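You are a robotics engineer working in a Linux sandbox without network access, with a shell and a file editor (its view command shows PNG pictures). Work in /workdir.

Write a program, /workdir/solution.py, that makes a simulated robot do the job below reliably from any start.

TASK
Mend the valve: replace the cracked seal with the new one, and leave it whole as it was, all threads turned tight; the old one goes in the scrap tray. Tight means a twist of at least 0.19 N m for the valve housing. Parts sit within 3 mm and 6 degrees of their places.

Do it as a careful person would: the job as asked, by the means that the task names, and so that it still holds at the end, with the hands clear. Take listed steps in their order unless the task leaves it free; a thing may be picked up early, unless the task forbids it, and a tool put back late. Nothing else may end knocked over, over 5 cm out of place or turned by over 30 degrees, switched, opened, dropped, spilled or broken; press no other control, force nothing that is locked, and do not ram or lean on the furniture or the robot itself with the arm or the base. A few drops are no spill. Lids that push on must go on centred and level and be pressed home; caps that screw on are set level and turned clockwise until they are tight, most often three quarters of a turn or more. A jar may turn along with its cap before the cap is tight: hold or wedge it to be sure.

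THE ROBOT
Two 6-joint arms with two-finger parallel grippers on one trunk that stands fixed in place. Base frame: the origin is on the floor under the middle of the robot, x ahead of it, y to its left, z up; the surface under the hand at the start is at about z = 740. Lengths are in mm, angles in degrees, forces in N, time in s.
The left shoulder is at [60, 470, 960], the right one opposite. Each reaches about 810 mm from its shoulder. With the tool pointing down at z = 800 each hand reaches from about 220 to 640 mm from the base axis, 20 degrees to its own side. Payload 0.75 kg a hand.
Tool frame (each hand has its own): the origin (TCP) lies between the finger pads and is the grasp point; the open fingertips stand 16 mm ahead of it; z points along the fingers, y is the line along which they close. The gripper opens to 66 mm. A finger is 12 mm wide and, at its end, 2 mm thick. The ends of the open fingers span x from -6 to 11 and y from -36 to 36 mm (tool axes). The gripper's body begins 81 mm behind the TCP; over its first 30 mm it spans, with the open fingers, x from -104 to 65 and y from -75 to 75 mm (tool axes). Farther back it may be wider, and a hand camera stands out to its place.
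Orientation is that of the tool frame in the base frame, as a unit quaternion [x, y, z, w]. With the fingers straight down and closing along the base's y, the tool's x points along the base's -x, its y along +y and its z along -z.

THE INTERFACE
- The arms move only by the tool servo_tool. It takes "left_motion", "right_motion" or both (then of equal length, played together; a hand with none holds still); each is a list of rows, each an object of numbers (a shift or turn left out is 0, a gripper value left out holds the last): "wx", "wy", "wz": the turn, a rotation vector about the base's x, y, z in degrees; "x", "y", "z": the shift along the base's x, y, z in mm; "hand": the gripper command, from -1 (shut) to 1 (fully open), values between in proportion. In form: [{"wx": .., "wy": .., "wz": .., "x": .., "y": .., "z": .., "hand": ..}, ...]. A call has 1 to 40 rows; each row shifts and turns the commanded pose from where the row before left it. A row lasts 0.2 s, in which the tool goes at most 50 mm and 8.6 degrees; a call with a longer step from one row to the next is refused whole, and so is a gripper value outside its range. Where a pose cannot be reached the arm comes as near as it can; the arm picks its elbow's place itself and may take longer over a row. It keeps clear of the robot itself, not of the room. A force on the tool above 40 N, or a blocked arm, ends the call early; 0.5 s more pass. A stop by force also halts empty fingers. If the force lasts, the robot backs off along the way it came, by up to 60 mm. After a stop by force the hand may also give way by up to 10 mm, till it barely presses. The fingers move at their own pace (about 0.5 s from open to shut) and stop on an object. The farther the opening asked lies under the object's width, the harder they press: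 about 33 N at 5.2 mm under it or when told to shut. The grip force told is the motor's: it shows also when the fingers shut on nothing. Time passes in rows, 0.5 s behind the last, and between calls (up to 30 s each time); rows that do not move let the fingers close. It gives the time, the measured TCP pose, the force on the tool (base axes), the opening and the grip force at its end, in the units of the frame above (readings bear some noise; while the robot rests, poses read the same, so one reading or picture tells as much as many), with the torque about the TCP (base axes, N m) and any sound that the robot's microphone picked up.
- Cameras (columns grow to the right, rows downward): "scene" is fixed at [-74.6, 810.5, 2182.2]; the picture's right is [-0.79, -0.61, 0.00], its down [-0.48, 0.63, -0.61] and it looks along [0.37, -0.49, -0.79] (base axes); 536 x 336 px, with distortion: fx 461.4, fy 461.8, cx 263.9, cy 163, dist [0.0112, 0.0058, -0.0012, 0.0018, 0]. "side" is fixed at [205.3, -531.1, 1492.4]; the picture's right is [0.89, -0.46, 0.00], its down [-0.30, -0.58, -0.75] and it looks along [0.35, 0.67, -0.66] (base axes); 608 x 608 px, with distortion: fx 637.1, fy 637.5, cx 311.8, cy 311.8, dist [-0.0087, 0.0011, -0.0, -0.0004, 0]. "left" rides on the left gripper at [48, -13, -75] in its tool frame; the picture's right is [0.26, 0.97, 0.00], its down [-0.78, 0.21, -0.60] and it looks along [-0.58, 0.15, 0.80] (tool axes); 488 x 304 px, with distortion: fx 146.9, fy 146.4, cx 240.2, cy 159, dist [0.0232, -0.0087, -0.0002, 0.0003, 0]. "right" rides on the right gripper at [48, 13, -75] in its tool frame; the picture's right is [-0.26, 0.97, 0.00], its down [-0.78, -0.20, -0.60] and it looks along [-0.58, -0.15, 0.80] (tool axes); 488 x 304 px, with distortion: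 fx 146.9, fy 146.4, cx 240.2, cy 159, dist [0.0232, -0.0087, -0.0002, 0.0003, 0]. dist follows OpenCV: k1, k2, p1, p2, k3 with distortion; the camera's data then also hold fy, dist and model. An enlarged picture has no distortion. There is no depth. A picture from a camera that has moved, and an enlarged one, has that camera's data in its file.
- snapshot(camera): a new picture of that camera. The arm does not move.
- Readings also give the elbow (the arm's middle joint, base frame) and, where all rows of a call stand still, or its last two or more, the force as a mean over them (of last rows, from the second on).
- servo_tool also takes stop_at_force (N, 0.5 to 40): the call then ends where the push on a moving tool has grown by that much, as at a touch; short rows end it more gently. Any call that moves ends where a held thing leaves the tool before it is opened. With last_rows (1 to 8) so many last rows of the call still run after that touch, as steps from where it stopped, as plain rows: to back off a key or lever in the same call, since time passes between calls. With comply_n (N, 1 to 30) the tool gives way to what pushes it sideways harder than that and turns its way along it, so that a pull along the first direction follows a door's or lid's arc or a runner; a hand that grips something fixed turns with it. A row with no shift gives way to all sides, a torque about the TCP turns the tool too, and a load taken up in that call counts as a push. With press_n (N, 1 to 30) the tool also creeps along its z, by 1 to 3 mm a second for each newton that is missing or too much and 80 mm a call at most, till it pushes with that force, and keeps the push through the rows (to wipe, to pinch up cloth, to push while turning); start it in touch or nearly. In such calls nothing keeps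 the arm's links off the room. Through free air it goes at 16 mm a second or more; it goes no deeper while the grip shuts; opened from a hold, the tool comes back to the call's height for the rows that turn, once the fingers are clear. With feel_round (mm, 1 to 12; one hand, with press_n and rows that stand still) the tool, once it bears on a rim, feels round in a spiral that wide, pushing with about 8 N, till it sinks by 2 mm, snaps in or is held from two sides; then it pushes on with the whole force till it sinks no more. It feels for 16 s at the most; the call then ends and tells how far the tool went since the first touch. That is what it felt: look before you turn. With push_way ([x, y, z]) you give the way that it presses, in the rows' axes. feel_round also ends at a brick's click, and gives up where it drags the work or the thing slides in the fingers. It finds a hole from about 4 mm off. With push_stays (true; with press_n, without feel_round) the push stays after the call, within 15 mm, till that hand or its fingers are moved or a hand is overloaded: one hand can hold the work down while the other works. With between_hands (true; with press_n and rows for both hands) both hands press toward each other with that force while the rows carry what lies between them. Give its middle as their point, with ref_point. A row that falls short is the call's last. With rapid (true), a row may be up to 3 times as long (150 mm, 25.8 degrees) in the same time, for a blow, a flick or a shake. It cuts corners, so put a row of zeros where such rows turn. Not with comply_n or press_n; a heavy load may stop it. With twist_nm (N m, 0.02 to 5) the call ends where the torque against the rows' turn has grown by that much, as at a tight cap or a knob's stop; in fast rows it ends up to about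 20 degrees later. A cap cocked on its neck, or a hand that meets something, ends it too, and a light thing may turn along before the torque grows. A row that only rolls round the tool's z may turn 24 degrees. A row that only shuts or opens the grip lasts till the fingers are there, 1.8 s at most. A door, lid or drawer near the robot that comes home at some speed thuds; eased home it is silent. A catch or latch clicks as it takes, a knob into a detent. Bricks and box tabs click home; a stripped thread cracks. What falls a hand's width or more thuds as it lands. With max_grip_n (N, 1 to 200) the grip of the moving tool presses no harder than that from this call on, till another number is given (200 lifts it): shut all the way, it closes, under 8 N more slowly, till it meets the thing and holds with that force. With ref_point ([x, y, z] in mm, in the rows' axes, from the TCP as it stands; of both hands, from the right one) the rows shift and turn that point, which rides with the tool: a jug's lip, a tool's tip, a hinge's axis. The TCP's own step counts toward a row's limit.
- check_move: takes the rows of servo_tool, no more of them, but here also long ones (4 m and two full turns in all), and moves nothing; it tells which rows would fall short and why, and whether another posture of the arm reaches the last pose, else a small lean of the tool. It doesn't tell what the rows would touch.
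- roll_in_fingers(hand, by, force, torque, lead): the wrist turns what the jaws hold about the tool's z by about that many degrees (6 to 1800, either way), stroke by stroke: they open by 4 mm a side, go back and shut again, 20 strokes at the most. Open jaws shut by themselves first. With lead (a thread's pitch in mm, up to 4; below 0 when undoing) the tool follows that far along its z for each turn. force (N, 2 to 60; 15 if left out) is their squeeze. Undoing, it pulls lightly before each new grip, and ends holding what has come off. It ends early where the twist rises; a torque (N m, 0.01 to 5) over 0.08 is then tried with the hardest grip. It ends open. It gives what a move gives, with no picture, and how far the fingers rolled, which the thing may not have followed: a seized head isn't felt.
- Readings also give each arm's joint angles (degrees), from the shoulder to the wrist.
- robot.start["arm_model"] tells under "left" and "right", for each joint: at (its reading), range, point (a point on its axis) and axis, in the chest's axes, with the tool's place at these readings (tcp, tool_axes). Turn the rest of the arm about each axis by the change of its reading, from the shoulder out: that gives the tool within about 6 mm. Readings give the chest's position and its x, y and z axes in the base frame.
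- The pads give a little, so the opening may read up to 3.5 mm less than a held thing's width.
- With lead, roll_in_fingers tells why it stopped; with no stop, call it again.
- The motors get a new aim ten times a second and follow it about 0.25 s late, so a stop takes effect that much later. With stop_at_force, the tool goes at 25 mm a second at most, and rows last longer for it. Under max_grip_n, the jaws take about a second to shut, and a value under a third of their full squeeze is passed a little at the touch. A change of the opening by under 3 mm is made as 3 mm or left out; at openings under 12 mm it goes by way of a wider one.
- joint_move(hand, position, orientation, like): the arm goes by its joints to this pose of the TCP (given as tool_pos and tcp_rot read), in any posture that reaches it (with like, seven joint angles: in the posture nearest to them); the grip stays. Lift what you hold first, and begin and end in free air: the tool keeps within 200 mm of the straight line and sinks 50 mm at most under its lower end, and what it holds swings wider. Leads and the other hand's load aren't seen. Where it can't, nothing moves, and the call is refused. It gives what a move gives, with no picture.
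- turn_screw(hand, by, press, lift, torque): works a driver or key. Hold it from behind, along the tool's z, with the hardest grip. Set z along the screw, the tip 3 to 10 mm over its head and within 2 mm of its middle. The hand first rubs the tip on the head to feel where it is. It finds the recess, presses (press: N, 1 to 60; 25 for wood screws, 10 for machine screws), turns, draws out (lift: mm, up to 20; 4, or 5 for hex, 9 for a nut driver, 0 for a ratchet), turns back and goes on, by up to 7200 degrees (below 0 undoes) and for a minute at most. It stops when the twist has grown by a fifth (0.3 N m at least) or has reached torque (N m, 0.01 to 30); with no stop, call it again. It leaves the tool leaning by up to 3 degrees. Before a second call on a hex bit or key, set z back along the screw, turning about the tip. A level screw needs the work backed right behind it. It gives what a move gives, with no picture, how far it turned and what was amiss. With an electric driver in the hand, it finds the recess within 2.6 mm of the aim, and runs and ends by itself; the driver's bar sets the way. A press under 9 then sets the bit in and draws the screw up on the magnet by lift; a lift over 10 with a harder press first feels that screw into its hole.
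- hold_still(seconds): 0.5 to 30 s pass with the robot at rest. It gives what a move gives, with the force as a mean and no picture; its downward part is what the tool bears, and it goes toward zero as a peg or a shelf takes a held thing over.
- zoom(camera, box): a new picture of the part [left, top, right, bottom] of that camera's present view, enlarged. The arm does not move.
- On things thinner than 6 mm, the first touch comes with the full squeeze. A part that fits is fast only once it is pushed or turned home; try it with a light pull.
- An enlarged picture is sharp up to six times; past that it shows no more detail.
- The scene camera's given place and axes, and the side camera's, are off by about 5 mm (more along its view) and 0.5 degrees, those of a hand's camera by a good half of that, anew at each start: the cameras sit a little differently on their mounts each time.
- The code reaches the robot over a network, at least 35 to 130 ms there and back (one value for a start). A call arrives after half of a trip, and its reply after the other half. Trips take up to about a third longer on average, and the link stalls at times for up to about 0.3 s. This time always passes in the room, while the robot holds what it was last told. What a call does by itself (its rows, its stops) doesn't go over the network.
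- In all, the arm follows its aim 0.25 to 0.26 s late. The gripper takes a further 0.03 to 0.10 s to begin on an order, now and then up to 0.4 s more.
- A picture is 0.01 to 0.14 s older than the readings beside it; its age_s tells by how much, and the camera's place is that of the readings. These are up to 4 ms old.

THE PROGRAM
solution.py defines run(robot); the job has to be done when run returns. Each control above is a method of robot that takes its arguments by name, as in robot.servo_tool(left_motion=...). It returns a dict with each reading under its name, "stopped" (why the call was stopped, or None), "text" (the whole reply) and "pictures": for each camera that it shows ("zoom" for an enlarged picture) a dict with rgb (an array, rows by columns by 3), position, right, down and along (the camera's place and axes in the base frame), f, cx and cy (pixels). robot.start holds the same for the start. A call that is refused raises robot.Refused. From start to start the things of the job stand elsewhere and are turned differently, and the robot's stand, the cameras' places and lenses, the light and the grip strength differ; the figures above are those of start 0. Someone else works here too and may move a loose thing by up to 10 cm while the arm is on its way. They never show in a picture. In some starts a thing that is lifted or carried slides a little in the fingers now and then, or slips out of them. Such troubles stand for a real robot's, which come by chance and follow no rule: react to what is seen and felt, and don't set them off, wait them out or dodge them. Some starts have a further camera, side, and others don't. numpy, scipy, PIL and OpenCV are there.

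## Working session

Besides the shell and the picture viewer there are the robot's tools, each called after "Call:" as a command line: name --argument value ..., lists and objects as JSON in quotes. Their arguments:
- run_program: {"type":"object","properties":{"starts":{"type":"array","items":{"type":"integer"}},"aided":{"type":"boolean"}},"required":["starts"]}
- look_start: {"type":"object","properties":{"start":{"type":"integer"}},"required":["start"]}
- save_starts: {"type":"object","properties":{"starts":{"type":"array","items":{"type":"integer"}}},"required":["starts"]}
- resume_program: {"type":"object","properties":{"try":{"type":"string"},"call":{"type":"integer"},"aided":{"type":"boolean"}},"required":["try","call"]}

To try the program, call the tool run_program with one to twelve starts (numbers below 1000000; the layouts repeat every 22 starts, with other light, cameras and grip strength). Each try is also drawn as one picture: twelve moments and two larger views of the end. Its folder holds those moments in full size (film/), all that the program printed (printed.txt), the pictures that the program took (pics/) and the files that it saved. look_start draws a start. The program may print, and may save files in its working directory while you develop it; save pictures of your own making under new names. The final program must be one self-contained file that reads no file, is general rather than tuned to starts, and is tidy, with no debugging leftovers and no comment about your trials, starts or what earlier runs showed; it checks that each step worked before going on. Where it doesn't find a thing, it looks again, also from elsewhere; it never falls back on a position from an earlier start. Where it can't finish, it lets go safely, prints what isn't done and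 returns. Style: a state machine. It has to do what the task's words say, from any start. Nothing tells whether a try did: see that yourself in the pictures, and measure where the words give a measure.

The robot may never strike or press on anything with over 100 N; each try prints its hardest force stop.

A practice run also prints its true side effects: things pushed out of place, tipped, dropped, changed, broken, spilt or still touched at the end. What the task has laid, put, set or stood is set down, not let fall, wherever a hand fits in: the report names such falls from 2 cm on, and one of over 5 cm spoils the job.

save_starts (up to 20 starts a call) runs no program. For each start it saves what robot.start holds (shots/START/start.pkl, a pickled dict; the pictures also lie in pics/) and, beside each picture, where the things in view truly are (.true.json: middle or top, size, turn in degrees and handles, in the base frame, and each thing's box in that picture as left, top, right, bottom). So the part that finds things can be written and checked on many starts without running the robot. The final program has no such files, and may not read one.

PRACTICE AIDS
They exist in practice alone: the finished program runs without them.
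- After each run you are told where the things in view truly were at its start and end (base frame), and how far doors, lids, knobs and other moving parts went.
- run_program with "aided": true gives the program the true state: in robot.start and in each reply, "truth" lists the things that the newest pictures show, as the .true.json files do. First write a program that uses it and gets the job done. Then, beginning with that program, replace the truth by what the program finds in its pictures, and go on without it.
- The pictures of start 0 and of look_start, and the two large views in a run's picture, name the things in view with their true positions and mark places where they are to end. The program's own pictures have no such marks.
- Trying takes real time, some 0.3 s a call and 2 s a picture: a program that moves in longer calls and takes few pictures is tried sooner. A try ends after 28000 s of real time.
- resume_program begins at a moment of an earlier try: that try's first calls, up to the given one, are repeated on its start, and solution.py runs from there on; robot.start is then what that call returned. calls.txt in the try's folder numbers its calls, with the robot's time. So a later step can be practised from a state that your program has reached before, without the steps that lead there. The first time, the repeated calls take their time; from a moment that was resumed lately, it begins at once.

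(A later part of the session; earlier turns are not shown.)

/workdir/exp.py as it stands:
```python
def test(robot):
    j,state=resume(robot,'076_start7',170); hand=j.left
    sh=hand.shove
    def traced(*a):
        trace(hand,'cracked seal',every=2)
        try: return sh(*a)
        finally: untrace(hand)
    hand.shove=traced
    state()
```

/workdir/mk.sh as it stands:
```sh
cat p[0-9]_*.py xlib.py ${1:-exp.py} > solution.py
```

```bash
cd /workdir && cat p5_hands.py xlib.py
```

```text
# ---------------------------------------------------------------- what a hand can do

REACH = 575  # of the wrist, from the shoulder
BENCH = np.array([[240, -500], [720, 700]])  # the corners of the part of the table that the hands can use
PALM = 88.7  # behind the fingertips
HAND_BODY = [(45, 0), (65, 35), (120, 85)]  # radius, and the height over the fingertips at which it begins


def stood(T, z=TABLE):
    """The pose set upright at this height."""
    return pose([T[0, 3], T[1, 3], z], turn(upright(T)) @ T[:3, :3])


def turned_about(T, point, vector):
    return pose(point) @ pose(axes=turn(vector)) @ pose(-np.asarray(point, float)) @ T


def aligned(axis, target):
    """The least turn that takes one unit vector to another."""
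    return turn(unit(np.cross(axis, target)) * np.degrees(np.arccos(np.clip(axis @ target, -1, 1))))


class Hand(Arm):
    """An arm that sees, takes and lays the things on a table."""

    def __init__(self, robot, side, table):
        super().__init__(robot, side)
        self.table, self.riders, self.grip = table, [], 0.0

    def call(self, name, **arguments):
        super().call(name, **arguments)
        for hand in (self, self.partner):
            if hand.held and hand.width < hand.grip - (15 if hand.held.soft else 5):
                thing = hand.held
                thing.lose()
                raise Trouble(f"the {thing.name} has slipped out of the {hand.side} hand")

    @property
    def held(self):
        return self.riders[0] if self.riders else None

    def heard(self, sound):
        return any(line.startswith("heard") and sound in line for line in self.reply["text"].split("\n"))

    def distance(self, point):
        return np.linalg.norm((point - self.shoulder)[:2])

    def axes_at(self, point, lean=0.0, twist=0.0):
        """The hand's axes with its camera looking away from the shoulder."""
        return hand_axes(bearing(point - self.shoulder) + twist, lean)

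    def over(self, thing, height, lean=0.0, twist=0.0):
        """The hand's pose with the fingertips on the thing's axis."""
        axes = aligned(UP, thing.place[:3, 2]) @ self.axes_at(thing.spot, lean, twist)
        return along(pose(along(thing.place, height + 4)[:3, 3], axes), 4)

    def stretch(self, goal):
        """How far the wrist is from the shoulder with the hand at the goal."""
        return np.linalg.norm(along(goal, -200)[:3, 3] - self.shoulder - self.errors[15:18])

    def lean_for(self, point):
        """The least lean at which the fingertips reach the point with ease."""
        for lean in range(0, 56, 2):
            if self.stretch(pose(point, self.axes_at(point, lean))) < REACH:
                return lean
        raise OutOfReach(f"the {self.side} hand does not reach {point.round()}")

    # Seeing.

    def scenery(self, thing, near, view):
        """The shapes, in the camera's frame, of all that is near a point, but for one thing."""
        pieces = [piece for other in self.table.riders + self.riders + self.partner.riders
                  if other is not thing and np.linalg.norm((other.spot - near)[:2]) < 200
                  for piece in placed(other.body(thing), other.place)]
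        if self.partner.held:
            pieces += placed(fingers(FINGER_ENDS, self.partner.width), self.partner.place)
        return placed(pieces, inv(view.camera))

    def fit(self, thing, shift, tip, body=None, guess=None):
        """Looks at a thing that may be off by shift (mm) and tip (degrees), and fits its shape.

        With a guess, the thing is expected there instead of at its place, and turned any way.
        """
        place, widen = thing.place if guess is None else guess, 1 + shift / thing.radius
        view = self.look(apply(place, thing.corners() * [widen, widen, 1]))
        others, spread = self.scenery(thing, place[:3, 3], view), [shift] * 3 + [tip, tip, 0.01 if thing.round else 2 * tip]
        spins = [0] if guess is None or thing.round or thing.fixed else range(0, 180, 15)
        fits = [best_fit(view, body or thing.body(), inv(view.camera) @ place @ pose(axes=turn(spin * UP)), spread, others)
                for spin in spins]
        return view, max(fits, key=lambda fit: fit.merit)

    def sight(self, thing, shift=5, tip=1.5, guess=None):
        """Looks at a thing that stands on the table, and learns from it where it and the hand are."""
        body, floor = thing.body() + thing.shadow, (thing.place if guess is None else guess)[2, 3]
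        view, fit = self.fit(thing, shift, tip, body, guess)
        if not fit.sound or thing.fixed:
            return fit.sound and self.learn(view, fit, thing.place)
        if thing.name == "valve" or not thing.riders:
            self.learn(view, fit, stood(view.camera @ fit.T, floor), [50, 50, 0, 0, 0, 50])
        place, spin = stood(view.camera @ fit.T, floor), 0.01 if thing.round else 2
        fit = Fit(view, body, inv(view.camera) @ place, [3, 3, 0.04, 0.02, 0.02, spin], self.scenery(thing, place[:3, 3], view))
        if fit.sound:
            thing.leave(thing.carrier if guess is None else self.table, stood(view.camera @ fit.T, floor))
        return fit.sound

    def outlook(self, point, distance, lean=0):
        """A pose from which the camera sees the point past the fingers."""
        for lean in range(lean, 71, 5):
            goal = pose(point, self.axes_at(point, lean)) @ pose([-40, 0, -distance])
            if self.stretch(goal) < REACH - 20:
                return goal
        raise OutOfReach(f"the {self.side} hand cannot look at {point.round()}")

    def spot_out(self, thing, mark):
        """Looks for the colour of the mark, a part of the thing, and tries the likeliest patches."""
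        height = (inv(thing.place) @ mark.place)[2, 3] + 0.8 * mark.height
        found = [(abs(np.log(width / 1.8 / mark.radius + 1e-6)), point - height * UP)
                 for point, width in patches(self.look(), mark.colour, TABLE + height)
                 if (BENCH[0] < point[:2]).all() and (point[:2] < BENCH[1]).all()]
        return any(self.sight(thing, 7, 4, pose(spot, thing.place[:3, :3] if thing.fixed else None))
                   for misfit, spot in sorted(found, key=lambda f: f[0])[:4] if misfit < 0.7)

    def search(self, thing, mark, around):
        """Looks for a thing, first around a point and then from ever farther off."""
        for dx, dy in ((0, 0), (-110, 0), (0, 130), (0, -130), (90, 0), (-110, 200), (-110, -200)):
            point = np.r_[np.clip(around[:2] + [dx, dy], BENCH[0] + 60, BENCH[1] - 120), TABLE]
            try:
                self.go(self.outlook(point, 300, 10))
            except OutOfReach:
                continue
            if self.spot_out(thing, mark):
                return True
        return False

    def measure(self, thing, tip=4):
        """Measures how a thing lies in the fingers of either hand."""
        if thing.soft and self.grip < 46.5:
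            return
        view, fit = self.fit(thing, 3, tip)
        if fit.share < 0.6:
            view, fit = max((view, fit), self.fit(thing, 8, 12), key=lambda seen: seen[1].share * seen[1].sound)
        if not fit.sound:
            raise Trouble(f"the {thing.name} is not in the hand as it should be")
        thing.leave(thing.carrier, view.camera @ fit.T)

    def gauge(self, ring, carrier, heights):
        """Looks for a ring on the carrier's axis, at about one of these heights, and notes where it sits."""
        ring.put(None, ring.place)
        view = self.look(np.vstack([apply(along(carrier.place, h), 1.2 * ring.corners()) for h in heights]))
        axis = inv(view.camera) @ carrier.place
        others = self.scenery(ring, carrier.spot, view)
        fit = max((Fit(view, ring.body(), along(axis, h), [1.5, 1.5, 5, 1, 1, 0.01], others) for h in heights),
                  key=lambda fit: fit.merit)
        found = (inv(axis) @ fit.T)[:3, 3]
        if fit.sound and np.linalg.norm(found[:2]) < 5:
            ring.put(carrier, pose(found[2] * UP))
        return ring.carrier is carrier

    # Moving.

    def straight(self, goal, speed=120, **options):
        stopped = self.move(goal, speed, **options)
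        if stopped:
            raise Trouble(stopped)

    def clear_height(self, a, b):
        """How high the fingertips must be to pass from a to b over all that is in the way."""
        body = list(HAND_BODY)
        if self.held:
            body.append((self.held.radius + 8, self.held.bottom - self.place[2, 3]))
        way = a[:2] + np.linspace(0, 1, 40)[:, None] * (b - a)[:2]
        tops = [(np.linalg.norm(way - thing.spot[:2], axis=1).min() - thing.radius, thing.top)
                for thing in self.table.riders + self.partner.riders] + [(0, TABLE + 5)]
        return 15 + max(top - height for far, top in tops for radius, height in body if far < radius)

    def go(self, goal, speed=120):
        """Goes to the goal: up, across and down as far as needed."""
        here = self.place
        height = self.clear_height(here[:3, 3], goal[:3, 3])
        if np.linalg.norm((goal - here)[:2, 3]) > 12:
            if here[2, 3] < height - 3:
                self.straight(raised(here, height - here[2, 3]), min(speed, 60))
            if goal[2, 3] < height - 3:
                self.straight(raised(goal, height - goal[2, 3]), speed)
                speed = min(speed, 60)
        self.straight(goal, speed)

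    def rise(self, height, speed=50):
        self.straight(raised(self.place, height - self.place[2, 3]), speed, free=False)

    def carrying(self, place, axes):
        """The hand's pose, with about these axes, that has the held thing on the axis of place."""
        T = pose(axes=axes) @ self.held.offset
        R = aligned(T[:3, 2], place[:3, 2])
        return pose(place[:3, 3] - R @ T[:3, 3], R @ axes)

    def slide(self, work, goal, most):
        """Like shove for a loose fit: in whole strokes, since parts that pause on the way tend to catch."""
        goal = inv(work.place) @ goal

        def left():
            return (goal - inv(work.place) @ self.place)[2, 3]

        for _ in range(6):
            self.move(work.place @ goal, 25, free=False, stop_at_force=24)
            step = np.clip(left(), -7, 7)
            if abs(step) < 3 or self.shove(work, along(work.place, step - left()) @ goal, most, 2) > 5 or abs(left()) < 3:
                break
        return abs(left())

    # Taking and laying.

    def jaws(self, width, force=200):
        self.send([self.aim_q] * (3 if width else 8), grip=width, max_grip_n=force)

    def close_on(self, thing, width=None, force=200):
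        self.jaws(0, force)
        if not -5 < self.width - (width or thing.width) < 3:
            raise Trouble(f"the fingers missed the {thing.name}")
        self.grip = self.width

    def release(self, carrier, place=None, opening=66):
        thing = self.held
        thing.leave(carrier, thing.place if place is None else place)
        self.jaws(opening)

    def reach_down(self, thing, tips, lean=0.0, twist=0.0):
        """Lowers the fingertips along the thing's axis to this height."""
        self.straight(self.over(thing, tips + 6, lean, twist), 30)
        self.settle(self.over(thing, tips + 6, lean, twist), 0.6)
        self.straight(self.over(thing, tips, lean, twist), 15, free=False)

    def grasp(self, thing, lean=0.0, twist=0.0):
        """Comes down over a thing whose place is known, and takes it."""
        lowest = TABLE - 0.5
        if thing.name == "piston":
            self.jaws(thing.width + 16)
        else:
            lowest = max(lowest, thing.carrier.spot[2] + thing.carrier.height - PALM)
        self.reach_down(thing, max(thing.tips, lowest - thing.spot[2]), lean, twist)
        if thing.soft and thing.carrier is self.table:
            self.close_on(thing, thing.width - 5, 6)
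        else:
            self.close_on(thing)
        thing.leave(self, thing.place)

    def confirm(self, thing, shift):
        if not self.sight(thing, shift):
            thing.lose()
            raise Trouble(f"the {thing.name} is not where it was")

    def approach(self, thing, above, shift, lean=0.0):
        """Hovers over a thing on the table and makes sure where it is."""
        self.go(self.over(thing, thing.top - thing.spot[2] + above, lean))
        self.confirm(thing, shift)

    def pick(self, thing, lean=0.0):
        """Takes a thing up from where it lies."""
        for above, shift in ((45, 10), (15, 3)):
            self.approach(thing, above, shift, lean)
        self.grasp(thing, lean)
        self.rise(self.place[2, 3] + 25, 30)

    def lay(self, carrier, place, twist=0.0):
        """Sets the held thing down at a place and lets go."""
        thing, axes = self.held, self.axes_at(place[:3, 3], twist=twist)
        self.go(self.carrying(raised(place, 30), axes), 90)
        self.measure(thing)
        goal = self.carrying(place, axes)
        goal = raised(goal, max(place[2, 3] - goal[2, 3], 0))
        self.straight(raised(goal, 6), 30)
        self.straight(raised(goal, -2.5), 15, free=False)
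        self.release(carrier, stood(thing.place, place[2, 3]), min(thing.width + 10, 66))
        self.rise(max(thing.top, carrier.spot[2] + carrier.height) + 25)
        self.jaws(66)
import pickle, io, sys, copyreg, os
np.set_printoptions(precision=2,suppress=True,linewidth=200)
LOG=[]; HIST=[]; DEV=dict(n=0,quiet=False)
def keep(view,tag,fit=None,**k):
    LOG.append(dict(tag=tag,rgb=view.rgb,f=view.f,c=view.c,dist=view.dist,hidden=view.hidden,camera=view.camera,marks=getattr(fit,'marks',None),good=getattr(fit,'good',None),**k))
def flush(): open('hist.txt','w').write('\n'.join(HIST)); pickle.dump(LOG,open('log.pkl','wb'))
class Counted:
    def __init__(s,robot): s.r=robot; s.start=robot.start; s.Refused=robot.Refused
    def __getattr__(s,k):
        if k.startswith('__') or k=='r': raise AttributeError(k)
        f=getattr(s.r,k)
        def g(*a,**kw):
            DEV['n']+=1; r=f(*a,**kw)
            if 'truth' in r and r.get('pictures'): DEV['truth']={t['name']:t for t in r['truth'] if 'centre' in t}
            if 't' in r: HIST.append('%d t%.1f %s '%(DEV['n'],r['t'],k[:5])+' | '.join('%s F%s w%.1f'%(np.array(r[h+'_tool_pos'])-[0,0,740],np.array(r[h+'_wrist_force']).round(),r[h+'_gripper_width']) for h in ('left','right')))
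            snd=[l for l in r['text'].split('\n') if l.startswith('heard')]
            if snd or r.get('stopped') or 'out of reach' in r['text']: print('   ! call',DEV['n'],k,snd or '',(r.get('stopped') or '')[:90],'REACH' if 'out of reach' in r['text'] else '')
            return r
        return g
NAMES={'piston':'valve piston','new seal':'new seal','cracked seal':'cracked seal','collar':'backing collar','float':'valve float','housing':'valve housing','lid':'housing lid','funnel':'overflow funnel','stand':'seal stand','scrap tray':'scrap tray','valve':'valve housing'}
def miss(thing,T):
    t=DEV.get('truth',{}).get(NAMES[thing.name])
    if not t: return ''
    return 'err %s tilt %.1f/%d'%((apply(T,[0,0,64 if thing.name=='valve' else thing.height/2])-t['centre']).round(1),tilt(T),t['tilt'])
_fit=Hand.fit
def logged_fit(self,thing,*a,**k):
    view,fit=_fit(self,thing,*a,**k); keep(view,'%s %s %.2f'%(self.side[0],thing.name,fit.share),fit,T=fit.T,guess=thing.place,n=DEV['n'])
    if not DEV['quiet']: print('   #%d %s %s %.2f n%d'%(len(LOG)-1,self.side[0],thing.name,fit.share,fit.count),gap(view.camera@fit.T,thing.place).round(1)[:5],miss(thing,view.camera@fit.T))
    return view,fit
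Hand.fit=logged_fit
_shove=Hand.shove
def logged_shove(self,*a,**k):
    n=DEV['n']; p=a[0].spot; r=_shove(self,*a,**k)
    if not DEV['quiet']: print('   shove',DEV['n']-n,'calls, short %.1f'%r,'F',F(self),'work moved',(a[0].spot-p).round(1))
    return r
Hand.shove=logged_shove
def tr(a,*names):
    T={t['name']:t for t in a.robot.snapshot(camera=a.side).get('truth',[]) if 'centre' in t}
    return ' '.join('%s%s/%d/y%d'%(n,np.array(t['centre']).astype(int),t['tilt'],t['yaw']) for n in names for k,t in T.items() if k.endswith(n))
def F(a): return np.array(a.reply[a.side+'_wrist_force'])
def status(a,tag=''):
    H=a.place; print(tag,'t',a.reply['t'],H[:3,3].round(1),'q',a.q.round(),'F',F(a),'M',a.reply[a.side+'_moment'],'w',a.width)
def snap(a,tag,pts=None): keep(a.look(pts),tag)
class P(pickle.Pickler):
    def persistent_id(s,o):
        if isinstance(o,Counted): return 'robot'
        if isinstance(o,type) and globals().get(o.__name__) is o and o.__module__==Hand.__module__: return o.__name__
def save(name,obj):
    f=io.BytesIO(); P(f).dump((obj,DEV['n'])); open(name+'.pkl','wb').write(f.getvalue())
def restore(robot,path):
    u=pickle.Unpickler(open(path,'rb')); c=Counted(robot); u.persistent_load=lambda k: c if k=='robot' else globals()[k]
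    obj,DEV['n']=u.load(); return obj
def run(robot):
    out=sys.stdout; sys.stdout=f=open('full.txt','w'); end='END ok'
    try: test(robot)
    except Exception as e:
        import traceback; traceback.print_exc(file=f); end='END %r'%e+('' if isinstance(e,Trouble) else str([(t.name,t.lineno) for t in traceback.extract_tb(e.__traceback__)][2:]))
    finally:
        flush(); f.close(); sys.stdout=out; L=open('full.txt').read().split('\n')
        print('\n'.join([l[:220] for l in L if l.startswith(('>>','TROUBLE'))]+[l for l in L if l.startswith('==')][-1:]+[end]))
def setup(robot): return Job(Counted(robot))
_learn=Arm.learn
def logged_learn(self,*a):
    r=_learn(self,*a)
    if self.surprise>20 or not r: print('   surprise %.0f'%self.surprise,r)
    return r
Arm.learn=logged_learn
def resume(robot,tr,call):
    import glob
    j,name=restore(robot,glob.glob('/workdir/runs/%s*/cp%d.pkl'%(tr,call))[0]); return j,getattr(j,name)
def drive(j,state=None,until=None):
    state=state or j.next_state()
    while state is not None:
        print('==',state.__name__,'call',DEV['n'],'t',j.left.reply['t']); save('cp%d'%DEV['n'],(j,state.__name__))
        if state.__name__==until: break
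        try: state(); state=j.next_state()
        except (Trouble,j.left.robot.Refused) as e:
            import traceback
            print('TROUBLE',state.__name__,'call',DEV['n'],e,[t.name for t in traceback.extract_tb(e.__traceback__)][2:5]); DEV['tr']=DEV.get('tr',0)+1
            if DEV['tr']>DEV.get('most',5): raise
            state=j.recover
_gauge=Hand.gauge
def logged_gauge(self,ring,carrier,heights):
    r=_gauge(self,ring,carrier,heights); print('   gauge',ring.name,r,'%.1f'%ring.level,miss(ring,ring.place)); return r
Hand.gauge=logged_gauge
_close=Hand.close_on
def logged_close(self,thing,*a,**k):
    z=self.place[:3,3]-thing.spot; f=F(self)
    try: return _close(self,thing,*a,**k)
    finally:
        if not DEV['quiet']: print('   close',thing.name,'at',z.round(1),'->',(self.place[:3,3]-thing.spot).round(1),'w',self.width,'F',f,F(self))
Hand.close_on=logged_close
def trace(a,*names,every=1):
    send=a.send; p=a.partner
    def g(*x,**k):
        r=send(*x,**k)
        if DEV['n']%every==0: print('>>',DEV['n'],(a.place[:3,3]-[0,0,TABLE]).round().astype(int),F(a).round().astype(int),a.width,'|',(p.place[:3,3]-[0,0,TABLE]).round().astype(int),F(p).round().astype(int),'rel %.1f'%(a.place-p.place)[2,3],tr(a,*names) if names else '')
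        return r
    a.send=g
def untrace(a): del a.send
def resync(j,robot):
    for a in (j.left,j.right): a.take_reading(robot.start); a.lose_aim()
```

```bash
cd /workdir && cat p7_job.py
```

```text
# ---------------------------------------------------------------- the job

LEFT_FRONT, MIDDLE, RIGHT_FRONT = (np.array([500, y, TABLE]) for y in (280, 20, -220))  # where to look first
LEFT_REST, RIGHT_REST = np.array([300, 450, TABLE + 220]), np.array([330, -280, TABLE + 220])
MEETING = np.array([360, 130, TABLE + 165])  # where the right hand holds the piston by its foot
ASIDE = np.array([520, -330, TABLE + 190])  # where it waits with it
RIGHT_TURNING = np.array([500, -160, TABLE + 220])  # where its wrist has room to turn over
FINGERS_DOWN, FINGERS_LEVEL = np.array([35, 0, 108, 0, 75, 0.0]), np.array([45, 20, 130, 0, -70, 0.0])
LEVEL = 105  # the lean at which the fingers pass under the seal


class Job:
    """The state machine. Each state does one step and checks it; next_state picks by what lies where."""

    def __init__(self, robot):
        self.table = Thing("table", "table", 0, 0, [])
        self.left, self.right = Hand(robot, "left", self.table), Hand(robot, "right", self.table)
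        self.left.partner, self.right.partner = self.right, self.left
        self.valve, self.stand, self.tray = make_valve(), make_stand(), make_tray()
        self.housing, self.piston, self.lid = make_housing(), make_piston(), make_lid()
        self.collar, self.float, self.funnel = make_collar(), make_float(), make_funnel()
        self.old, self.new = make_seal("cracked seal", "black"), make_seal("new seal", "red")
        for thing, height in ((self.housing, 26), (self.piston, 29), (self.lid, 96)):
            thing.put(self.valve, pose(height * UP))
        for thing in (self.old, self.collar, self.float, self.funnel):
            thing.put(self.piston, pose(thing.seat * UP))
        self.new.put(self.stand, pose(20 * UP))
        self.done = set()

    def next_state(self):
        left, right, piston = self.left, self.right, self.piston
        if "arms known" not in self.done:
            return self.find_valve if not self.valve.fixed else self.find_rest
        if self.lost:
            return self.park if left.held not in (None, piston) else self.find_lost
        if self.funnel.carrier is piston and self.old.carrier is piston:
            return self.pull_funnel
        if left.held is self.old:
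            return self.pass_old_seal
        rings = piston.riders
        for i, (ring, state, highest) in enumerate(((self.new, self.start_seal, piston.height),
                                                    (self.collar, self.thread_collar, self.collar.seat + 10),
                                                    (self.float, self.thread_float, self.float.seat + 14))):
            if rings[i:i + 1] == [ring] and ring.level < highest:
                continue
            if rings[i:i + 1] not in ([], [ring]):
                ring, state = None, self.strip
            if left.held not in (None, piston, ring):
                return self.park
            return {right: state, left: self.hand_over}.get(piston.carrier, self.lift_stack)
        if piston.carrier is not self.valve:
            return self.lower_stack if piston.carrier is left else self.take_stack
        for step, state in (("seal home", self.press_seal), ("lid home", self.fit_lid),
                            ("funnel home", self.fit_funnel), ("old seal scrapped", self.scrap_seal),
                            ("hands clear", self.leave)):
            if step not in self.done:
                return state
        return None

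    # Helpers.

    @property
    def lost(self):
        things = (self.piston, self.stand, self.tray, self.new, self.collar, self.float, self.lid, self.funnel, self.old)
        return next((thing for thing in things if thing.carrier is None), None)

    def free_spot(self, thing, wish, hands, keep_off=()):
        """The place nearest to wish at which these hands have room to lay and take the thing."""
        x, y = np.meshgrid(np.arange(300, self.valve.spot[0] + 1, 10), np.arange(-200, 701, 10))
        spots = np.stack([x.ravel(), y.ravel(), np.full(x.size, TABLE)], 1)
        lack = np.zeros(len(spots))
        for hand in hands:
            far = np.linalg.norm((spots - hand.shoulder)[:, :2], axis=1)
            lack += np.maximum(far - REACH, 0) + np.maximum(290 - far, 0)
        rooms = [(other.spot, other.radius + (125 if max(other.top - TABLE, thing.height) > 80 else 70))
                 for other in self.table.riders if other is not thing]
        for point, room in rooms + list(keep_off):
            lack += np.maximum(room - np.linalg.norm((spots - point)[:, :2], axis=1), 0)
        return pose(spots[np.argmin(20 * lack + np.linalg.norm((spots - wish)[:, :2], axis=1))])

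    def set_down(self, hand, place):
        thing = hand.held
        hand.lay(self.table, place)
        hand.confirm(thing, 5)

    @property
    def lean(self):
        """The left hand's lean at the valve."""
        return self.left.lean_for(self.valve.spot + 30 * heading(bearing(self.valve.spot - self.left.shoulder)) + 210 * UP)

    def rest(self, hand):
        place = LEFT_REST if hand is self.left else RIGHT_REST
        hand.go(pose(place, hand.axes_at(place)))

    def bring_over(self, target, height, axes, tip=4):
        """Brings what the left hand holds to just over this height on the target's axis."""
        hand = self.left
        beside = pose((30 if target is self.valve else 45) * unit(-axes[:, 0] * [1, 1, 0]) + 15 * UP)
        hand.go(beside @ hand.carrying(along(target.place, height), axes), 90)
        hand.measure(hand.held)
        if target.carrier is self.right:
            hand.measure(target, tip)
        elif not hand.sight(target, 4):
            raise Trouble(f"the {target.name} does not show")
        hand.straight(hand.carrying(along(target.place, height + 8), axes), 40)
        hand.straight(hand.carrying(along(target.place, height + 3), axes), 20)
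        hand.settle(hand.carrying(along(target.place, height + 3), axes), 0.25)

    def push_to(self, target, height, axes, most, step=1.5):
        """Pushes what the left hand holds down the target's axis; tells how far it fell short."""
        return self.left.shove(target, self.left.carrying(along(target.place, height), axes), most, step)

    def slide_to(self, target, height, axes):
        return self.left.slide(target, self.left.carrying(along(target.place, height), axes), 15)

    def present(self, axes):
        """Has the right hand hold the piston upright at the meeting place, under the left hand with these axes."""
        left, right, piston = self.left, self.right, self.piston
        if np.linalg.norm(piston.spot - MEETING) > 25 or tilt(piston.place) > 4:
            left.go(pose(MEETING + (piston.height + 60) * UP, axes), 90)
            right.straight(right.carrying(pose(MEETING), right.axes_at(MEETING, LEVEL)), 80)

    def step_aside(self):
        """Gets the right hand with the piston out of the left hand's way."""
        left, right, piston = self.left, self.right, self.piston
        if right.held is piston and np.linalg.norm(piston.spot - ASIDE) > 50:
            if np.linalg.norm((left.place[:3, 3] - piston.spot)[:2]) < 150:
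                left.rise(piston.top + 25)
            right.straight(right.carrying(pose(ASIDE), right.axes_at(ASIDE, LEVEL)), 80)

    def turn_right_down(self):
        """Draws the empty right hand back and turns its fingers down again."""
        right = self.right
        right.jaws(66)
        if np.linalg.norm(right.place[:3, 3] - MEETING) < 90:
            right.straight(pose(-70 * unit(right.place[:3, 2] * [1, 1, 0])) @ right.place, 50)
        right.straight(pose(RIGHT_TURNING, right.axes_at(RIGHT_TURNING, 80)))
        right.swing(pose(RIGHT_REST, right.axes_at(RIGHT_REST)), FINGERS_DOWN)

    def fetch(self, part, lean=0):
        hand = self.left
        if not hand.held:
            if part.spot[1] < MEETING[1] + 150:
                self.step_aside()
            hand.pick(part, max(lean, hand.lean_for(part.spot + 45 * UP)))

    def put_on_tube(self, part, axes):
        """Has the left hand hold a part just over the tube, or on it if it is there already."""
        hand, piston = self.left, self.piston
        in_valve = piston.carrier is self.valve
        lean = self.lean if in_valve else 0
        if part.carrier in (piston, self.valve):
            hand.go(hand.over(piston, piston.height + 55, lean))
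            self.check_level(part, part.carrier, part.level)
            hand.grasp(part, lean)
        elif in_valve:
            self.fetch(part, lean)
            self.bring_over(self.valve, 135, axes)
        else:
            self.fetch(part)
            self.present(axes)
            self.bring_over(piston, piston.height, axes, 0.02 if part is self.collar else 4)

    def track_seal(self):
        """Notes how far the collar has pushed the new seal down the tube."""
        seal, at = self.new, (inv(self.piston.place) @ self.collar.place)[:3, 3]
        if seal.carrier is self.piston and np.linalg.norm(at[:2]) < 8:
            seal.put(self.piston, pose(np.clip(at[2] - seal.height, seal.seat, seal.level) * UP))

    def let_go_on(self, carrier, height):
        """The left hand leaves a part at about this height on the carrier, and looks how high it sits."""
        hand, part = self.left, self.left.held
        hand.release(carrier, along(carrier.place, height))
        self.track_seal()
        hand.rise(carrier.top + 25)
        return self.check_level(part, carrier, height)

    def check_level(self, part, carrier, height):
        if self.piston.carrier is self.right:
            self.left.measure(self.piston)
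        else:
            self.left.sight(self.valve, 3)
        if not self.left.gauge(part, carrier, [height]):
            raise Trouble(f"the {part.name} does not show on the {carrier.name}")
        return part.level

    # The states.

    def find_valve(self):
        left, right, valve = self.left, self.right, self.valve
        self.rest(right)
        left.straight(left.outlook(LEFT_FRONT, 330, 20))
        if not (left.find_fingers() and right.find_fingers()):
            raise Trouble("the fingers do not show")
        if not left.search(valve, self.funnel, LEFT_FRONT):
            raise Trouble("the valve is not found")
        for offset, yaw, lean in (([-50, 0, 220], 0, 0), ([-90, 90, 130], -40, 0), ([-80, -50, 160], 30, 15),
                                  ([0, 0, 190], 0, self.lean)):
            left.straight(pose(valve.spot + offset, hand_axes(yaw, lean)))
            if not left.sight(valve, 10, 3):
                raise Trouble("the valve does not show from near by")
            valve.fixed = True

    def find_rest(self):
        left, right, valve = self.left, self.right, self.valve
        if not left.search(self.stand, self.new, MIDDLE):
            raise Trouble("the new seal is not found")
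        self.rest(left)
        right.go(right.outlook(valve.spot + 60 * UP, 330, 45))
        right.spot_out(valve, self.funnel)
        if not right.search(self.tray, self.tray, RIGHT_FRONT):
            raise Trouble("the scrap tray is not found")
        self.rest(right)
        self.done.add("arms known")

    def pull_funnel(self):
        hand, funnel = self.left, self.funnel
        hand.approach(self.valve, 22, 5, self.lean)
        hand.grasp(funnel, self.lean)
        start = hand.place
        for angle in (3, -3, 5, -5, 7, -7, 9, -9, 11, -11):
            hand.move(raised(turned_about(start, apply(funnel.place, 10 * UP), angle * unit(start[:3, 0] * [1, 1, 0])), 3),
                      30, free=False)
            if hand.heard("pop"):
                break
        hand.move(raised(start, 28), 30, free=False)
        if not hand.gauge(self.lid, self.valve, [96, 116]) or self.lid.level > 103:
            self.lid.put(self.valve, pose(96 * UP))
            hand.move(start, 20, free=False, stop_at_force=24)
            hand.release(self.piston, along(self.piston.place, funnel.seat))
            raise Trouble("the lid comes off with the funnel")
        hand.measure(funnel)

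    def park(self):
        hand = self.left
        wish = hand.shoulder + 380 * heading(bearing(self.valve.spot - hand.shoulder) + 35)
        self.set_down(hand, self.free_spot(hand.held, wish, [hand], [(MEETING, 180)]))

    def lift_stack(self):
        hand, piston = self.left, self.piston
        hand.approach(self.valve, 29, 5, self.lean)
        hand.grasp(piston, self.lean)
        if self.lid.carrier is self.valve:
            self.lid.put(piston, pose(self.lid.seat * UP))
        goal = raised(hand.place, 117 - piston.spot[2] + TABLE)
        if hand.shove(self.valve, raised(hand.place, 14), 35, 3) > 5 or hand.slide(self.valve, goal, 20) > 5:
            raise Trouble("the piston does not come out")

    def hand_over(self):
        left, right, piston = self.left, self.right, self.piston
        left.go(left.carrying(pose(MEETING), left.axes_at(MEETING)), 80)
        left.measure(piston)
        right.swing(pose(RIGHT_TURNING, right.axes_at(RIGHT_TURNING, 80)), FINGERS_LEVEL)
        axes = right.axes_at(MEETING, LEVEL)
        ahead = unit(axes[:, 2] * [1, 1, 0])
        for back, shift, tip in ((100, 45, 3), (65, 8, 3), (35, 4, 2)):
            right.straight(pose(piston.spot - back * ahead + 7 * UP, axes), back)
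            view, fit = right.fit(piston, shift, tip, underside(piston))
            if fit.share < 0.6:
                raise Trouble("the piston's foot does not show")
            right.learn(view, fit, piston.place, [1, 1, 1, 1, 1, 50])
            piston.leave(left, view.camera @ fit.T)
        for back in (22, -5):
            right.straight(pose(piston.spot - back * ahead + 6.5 * UP, axes), 30)
        right.close_on(piston, 32)
        left.release(right)
        left.rise(piston.top + 25)

    def strip(self):
        hand, piston = self.left, self.piston
        ring = piston.riders[-1]
        twist = (bearing(self.right.shoulder - MEETING) - bearing(MEETING - hand.shoulder)) % 180 - 90
        self.present(hand.axes_at(MEETING, twist=twist))
        hand.go(hand.over(piston, piston.height + 25, twist=twist))
        hand.measure(piston)
        # At its seat the seal can be held only by the very fingertips, so it is taken anew a little higher.
        level = ring.level + 9 if ring.soft and ring.level < ring.seat + 4 else piston.height + 10
        axis, way = piston.place[:3, 2], level - ring.level
        hand.grasp(ring, twist=twist)
        hand.straight(turned_about(hand.place, ring.spot, -11 * axis), 30, free=False)
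        goal = pose(axis * way) @ hand.place
        if (hand.shove(piston, goal, 30, 4) if ring.soft else hand.slide(piston, goal, 20)) > 5:
            raise Trouble(f"the {ring.name} sticks on the tube")
        if level < piston.height:
            self.let_go_on(piston, level)
        else:
            hand.measure(ring)

    def pass_old_seal(self):
        hand, right = self.left, self.right
        self.step_aside()
        self.set_down(hand, self.free_spot(hand.held, np.array([330, 0, TABLE]), [hand, right]))

    def start_seal(self):
        hand, seal, piston = self.left, self.new, self.piston
        if not hand.held:
            self.step_aside()
            lean = hand.lean_for(seal.spot + 20 * UP)
            if seal.carrier is self.stand:
                hand.approach(self.stand, 43, 10, lean)
            hand.pick(seal, lean)
        lean = 180 - tilt(seal.offset)
        axes = hand.axes_at(MEETING, lean, -lean)
        self.present(axes)
        self.bring_over(piston, piston.height, axes)
        if self.push_to(piston, piston.height - 16, axes, 20) > 3:
            raise Trouble("the new seal does not go on the tube")
        hand.release(piston, along(piston.place, piston.height - 16))
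        hand.rise(piston.top + 25)

    def thread_collar(self):
        piston, collar = self.piston, self.collar
        axes = self.left.axes_at(MEETING)
        self.put_on_tube(collar, axes)
        self.slide_to(piston, self.new.level + 4, axes)
        short = self.push_to(piston, collar.seat + 3, axes, 28, 2.5)
        level = self.let_go_on(piston, collar.seat + 2 + short)
        self.new.put(piston, pose((level - 4) * UP))
        if level > collar.seat + 10:
            raise Trouble("the collar does not push the seal down")

    def thread_float(self):
        level, axes = self.collar.level + self.collar.height, self.left.axes_at(MEETING)
        self.put_on_tube(self.float, axes)
        if self.let_go_on(self.piston, level + self.slide_to(self.piston, level, axes)) > level + 4:
            raise Trouble("the float sticks on the tube")

    def take_stack(self):
        left, piston = self.left, self.piston
        self.present(left.axes_at(MEETING))
        left.go(left.over(piston, piston.height + 25, self.lean))
        left.measure(piston)
        left.grasp(piston, self.lean)
        self.turn_right_down()

    def lower_stack(self):
        hand, valve = self.left, self.valve
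        axes = hand.axes_at(valve.spot, self.lean)
        self.bring_over(valve, 102, axes)
        if self.slide_to(valve, 29, axes) > 4:
            raise Trouble("the piston sticks in the housing")
        hand.release(valve, along(valve.place, 29))
        hand.rise(valve.top + 25)

    def press_seal(self):
        hand, piston, ring = self.left, self.piston, self.float
        hand.approach(self.valve, 25, 3, self.lean)
        hand.jaws(29)
        hand.reach_down(piston, ring.level + ring.height + 1, self.lean)
        hand.shove(piston, hand.over(piston, ring.seat + ring.height - 5, self.lean), 24, 1.5)
        hand.rise(piston.top + 25)
        hand.jaws(66)
        if self.check_level(ring, piston, ring.seat) > ring.seat + 1.2:
            raise Trouble("the new seal does not go home")
        for part in piston.riders:
            part.put(piston, pose(part.seat * UP))
        self.done.add("seal home")

    def fit_lid(self):
        valve = self.valve
        axes = self.left.axes_at(valve.spot, self.lean)
        self.put_on_tube(self.lid, axes)
        if self.lid.spot[2] > TABLE + 108:
            self.slide_to(valve, 104, axes)
        self.push_to(valve, 93, axes, 22)
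        if self.let_go_on(valve, 96) > 97.5:
            raise Trouble("the lid is not home")
        self.done.add("lid home")

    def fit_funnel(self):
        funnel, valve = self.funnel, self.valve
        axes = self.left.axes_at(valve.spot, self.lean)
        self.put_on_tube(funnel, axes)
        self.push_to(valve, 122, axes, 22, 1)
        if self.let_go_on(self.piston, funnel.seat) > funnel.seat + 1.5:
            raise Trouble("the funnel is not home")
        self.done.add("funnel home")

    def scrap_seal(self):
        hand, tray = self.right, self.tray
        self.rest(self.left)
        lean = hand.lean_for(tray.spot + 40 * UP)
        if not hand.held:
            hand.pick(self.old, lean)
        hand.go(hand.outlook(tray.spot, 130, lean))
        hand.confirm(tray, 8)
        twist = (bearing(tray.place[:3, 0]) - bearing(tray.spot - hand.shoulder) + 90) % 180 - 90
        hand.lay(tray, raised(tray.place, 7), twist)
        self.done.add("old seal scrapped")

    def leave(self):
        self.rest(self.left)
        self.rest(self.right)
        self.done.add("hands clear")

    # The states that deal with troubles.

    def recover(self):
        """Gets the hands free of the work."""
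        left, right, part = self.left, self.right, self.left.held
        self.track_seal()
        if not right.held and right.place[2, 2] > -0.5:
            self.turn_right_down()
        work = self.piston if right.held is self.piston else self.valve
        if part and np.linalg.norm((part.spot - work.spot)[:2]) < 20 and part.bottom < work.top + 5:
            depth = work.top - part.bottom
            if part is not self.piston and depth > 14:
                self.let_go_on(work, (inv(work.place) @ part.place)[2, 3])
            elif left.shove(work, raised(left.place, depth + 10), 30, 3) > 8:
                raise Trouble(f"the {part.name} does not come free")
        for hand in (left, right):
            if not hand.held:
                hand.jaws(min(max(hand.width, 22) + 8, 66))
                here = hand.place[:3, 3]
                hand.rise(max(hand.clear_height(here, here) + 10, here[2] + 20))
                hand.jaws(66)

    def find_lost(self):
        """Looks for a thing where it may have dropped back to, and then on the table."""
        left, right, piston, thing = self.left, self.right, self.piston, self.lost
        for work in (piston, self.valve, self.stand):
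            if work is not thing and work.carrier and np.linalg.norm((thing.spot - work.spot)[:2]) < 40:
                if self.find_on(work, thing):
                    return
        self.step_aside()
        hands = [hand for hand in (left, right) if hand.held is not piston]
        for hand in sorted(hands, key=lambda hand: hand.distance(thing.spot)):
            if hand.search(thing, self.new if thing is self.stand else thing, thing.spot):
                return
            self.rest(hand)
        raise Trouble(f"the {thing.name} is not found")

    def find_on(self, work, thing):
        hand, piston, valve = self.left, self.piston, self.valve
        if work is piston and piston.carrier is self.right:
            hand.go(hand.over(piston, piston.height + 45))
            hand.measure(piston)
        else:
            hand.approach(valve if work is piston else work, 45, 5, hand.lean_for(work.spot + (work.height + 65) * UP))
        if work is self.stand:
            return hand.gauge(thing, work, [20])
        if work is piston:
            return thing is not self.lid and hand.gauge(thing, piston, range(thing.seat, piston.height, 12))
        if self.lid.carrier is piston and thing is piston:
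            self.lid.put(valve, pose(96 * UP))
        return hand.gauge(thing, valve, [29, 40] if thing is piston else [96, 108, 120])
```

```bash
cd /workdir && printf 'def test(robot):\n    drive(setup(robot))\n' > exp.py && sh mk.sh && python3 -c "import ast;ast.parse(open('solution.py').read())" && mkdir -p old/v078 && cp p[0-9]_*.py old/v078/
```

```text
(no output)
```

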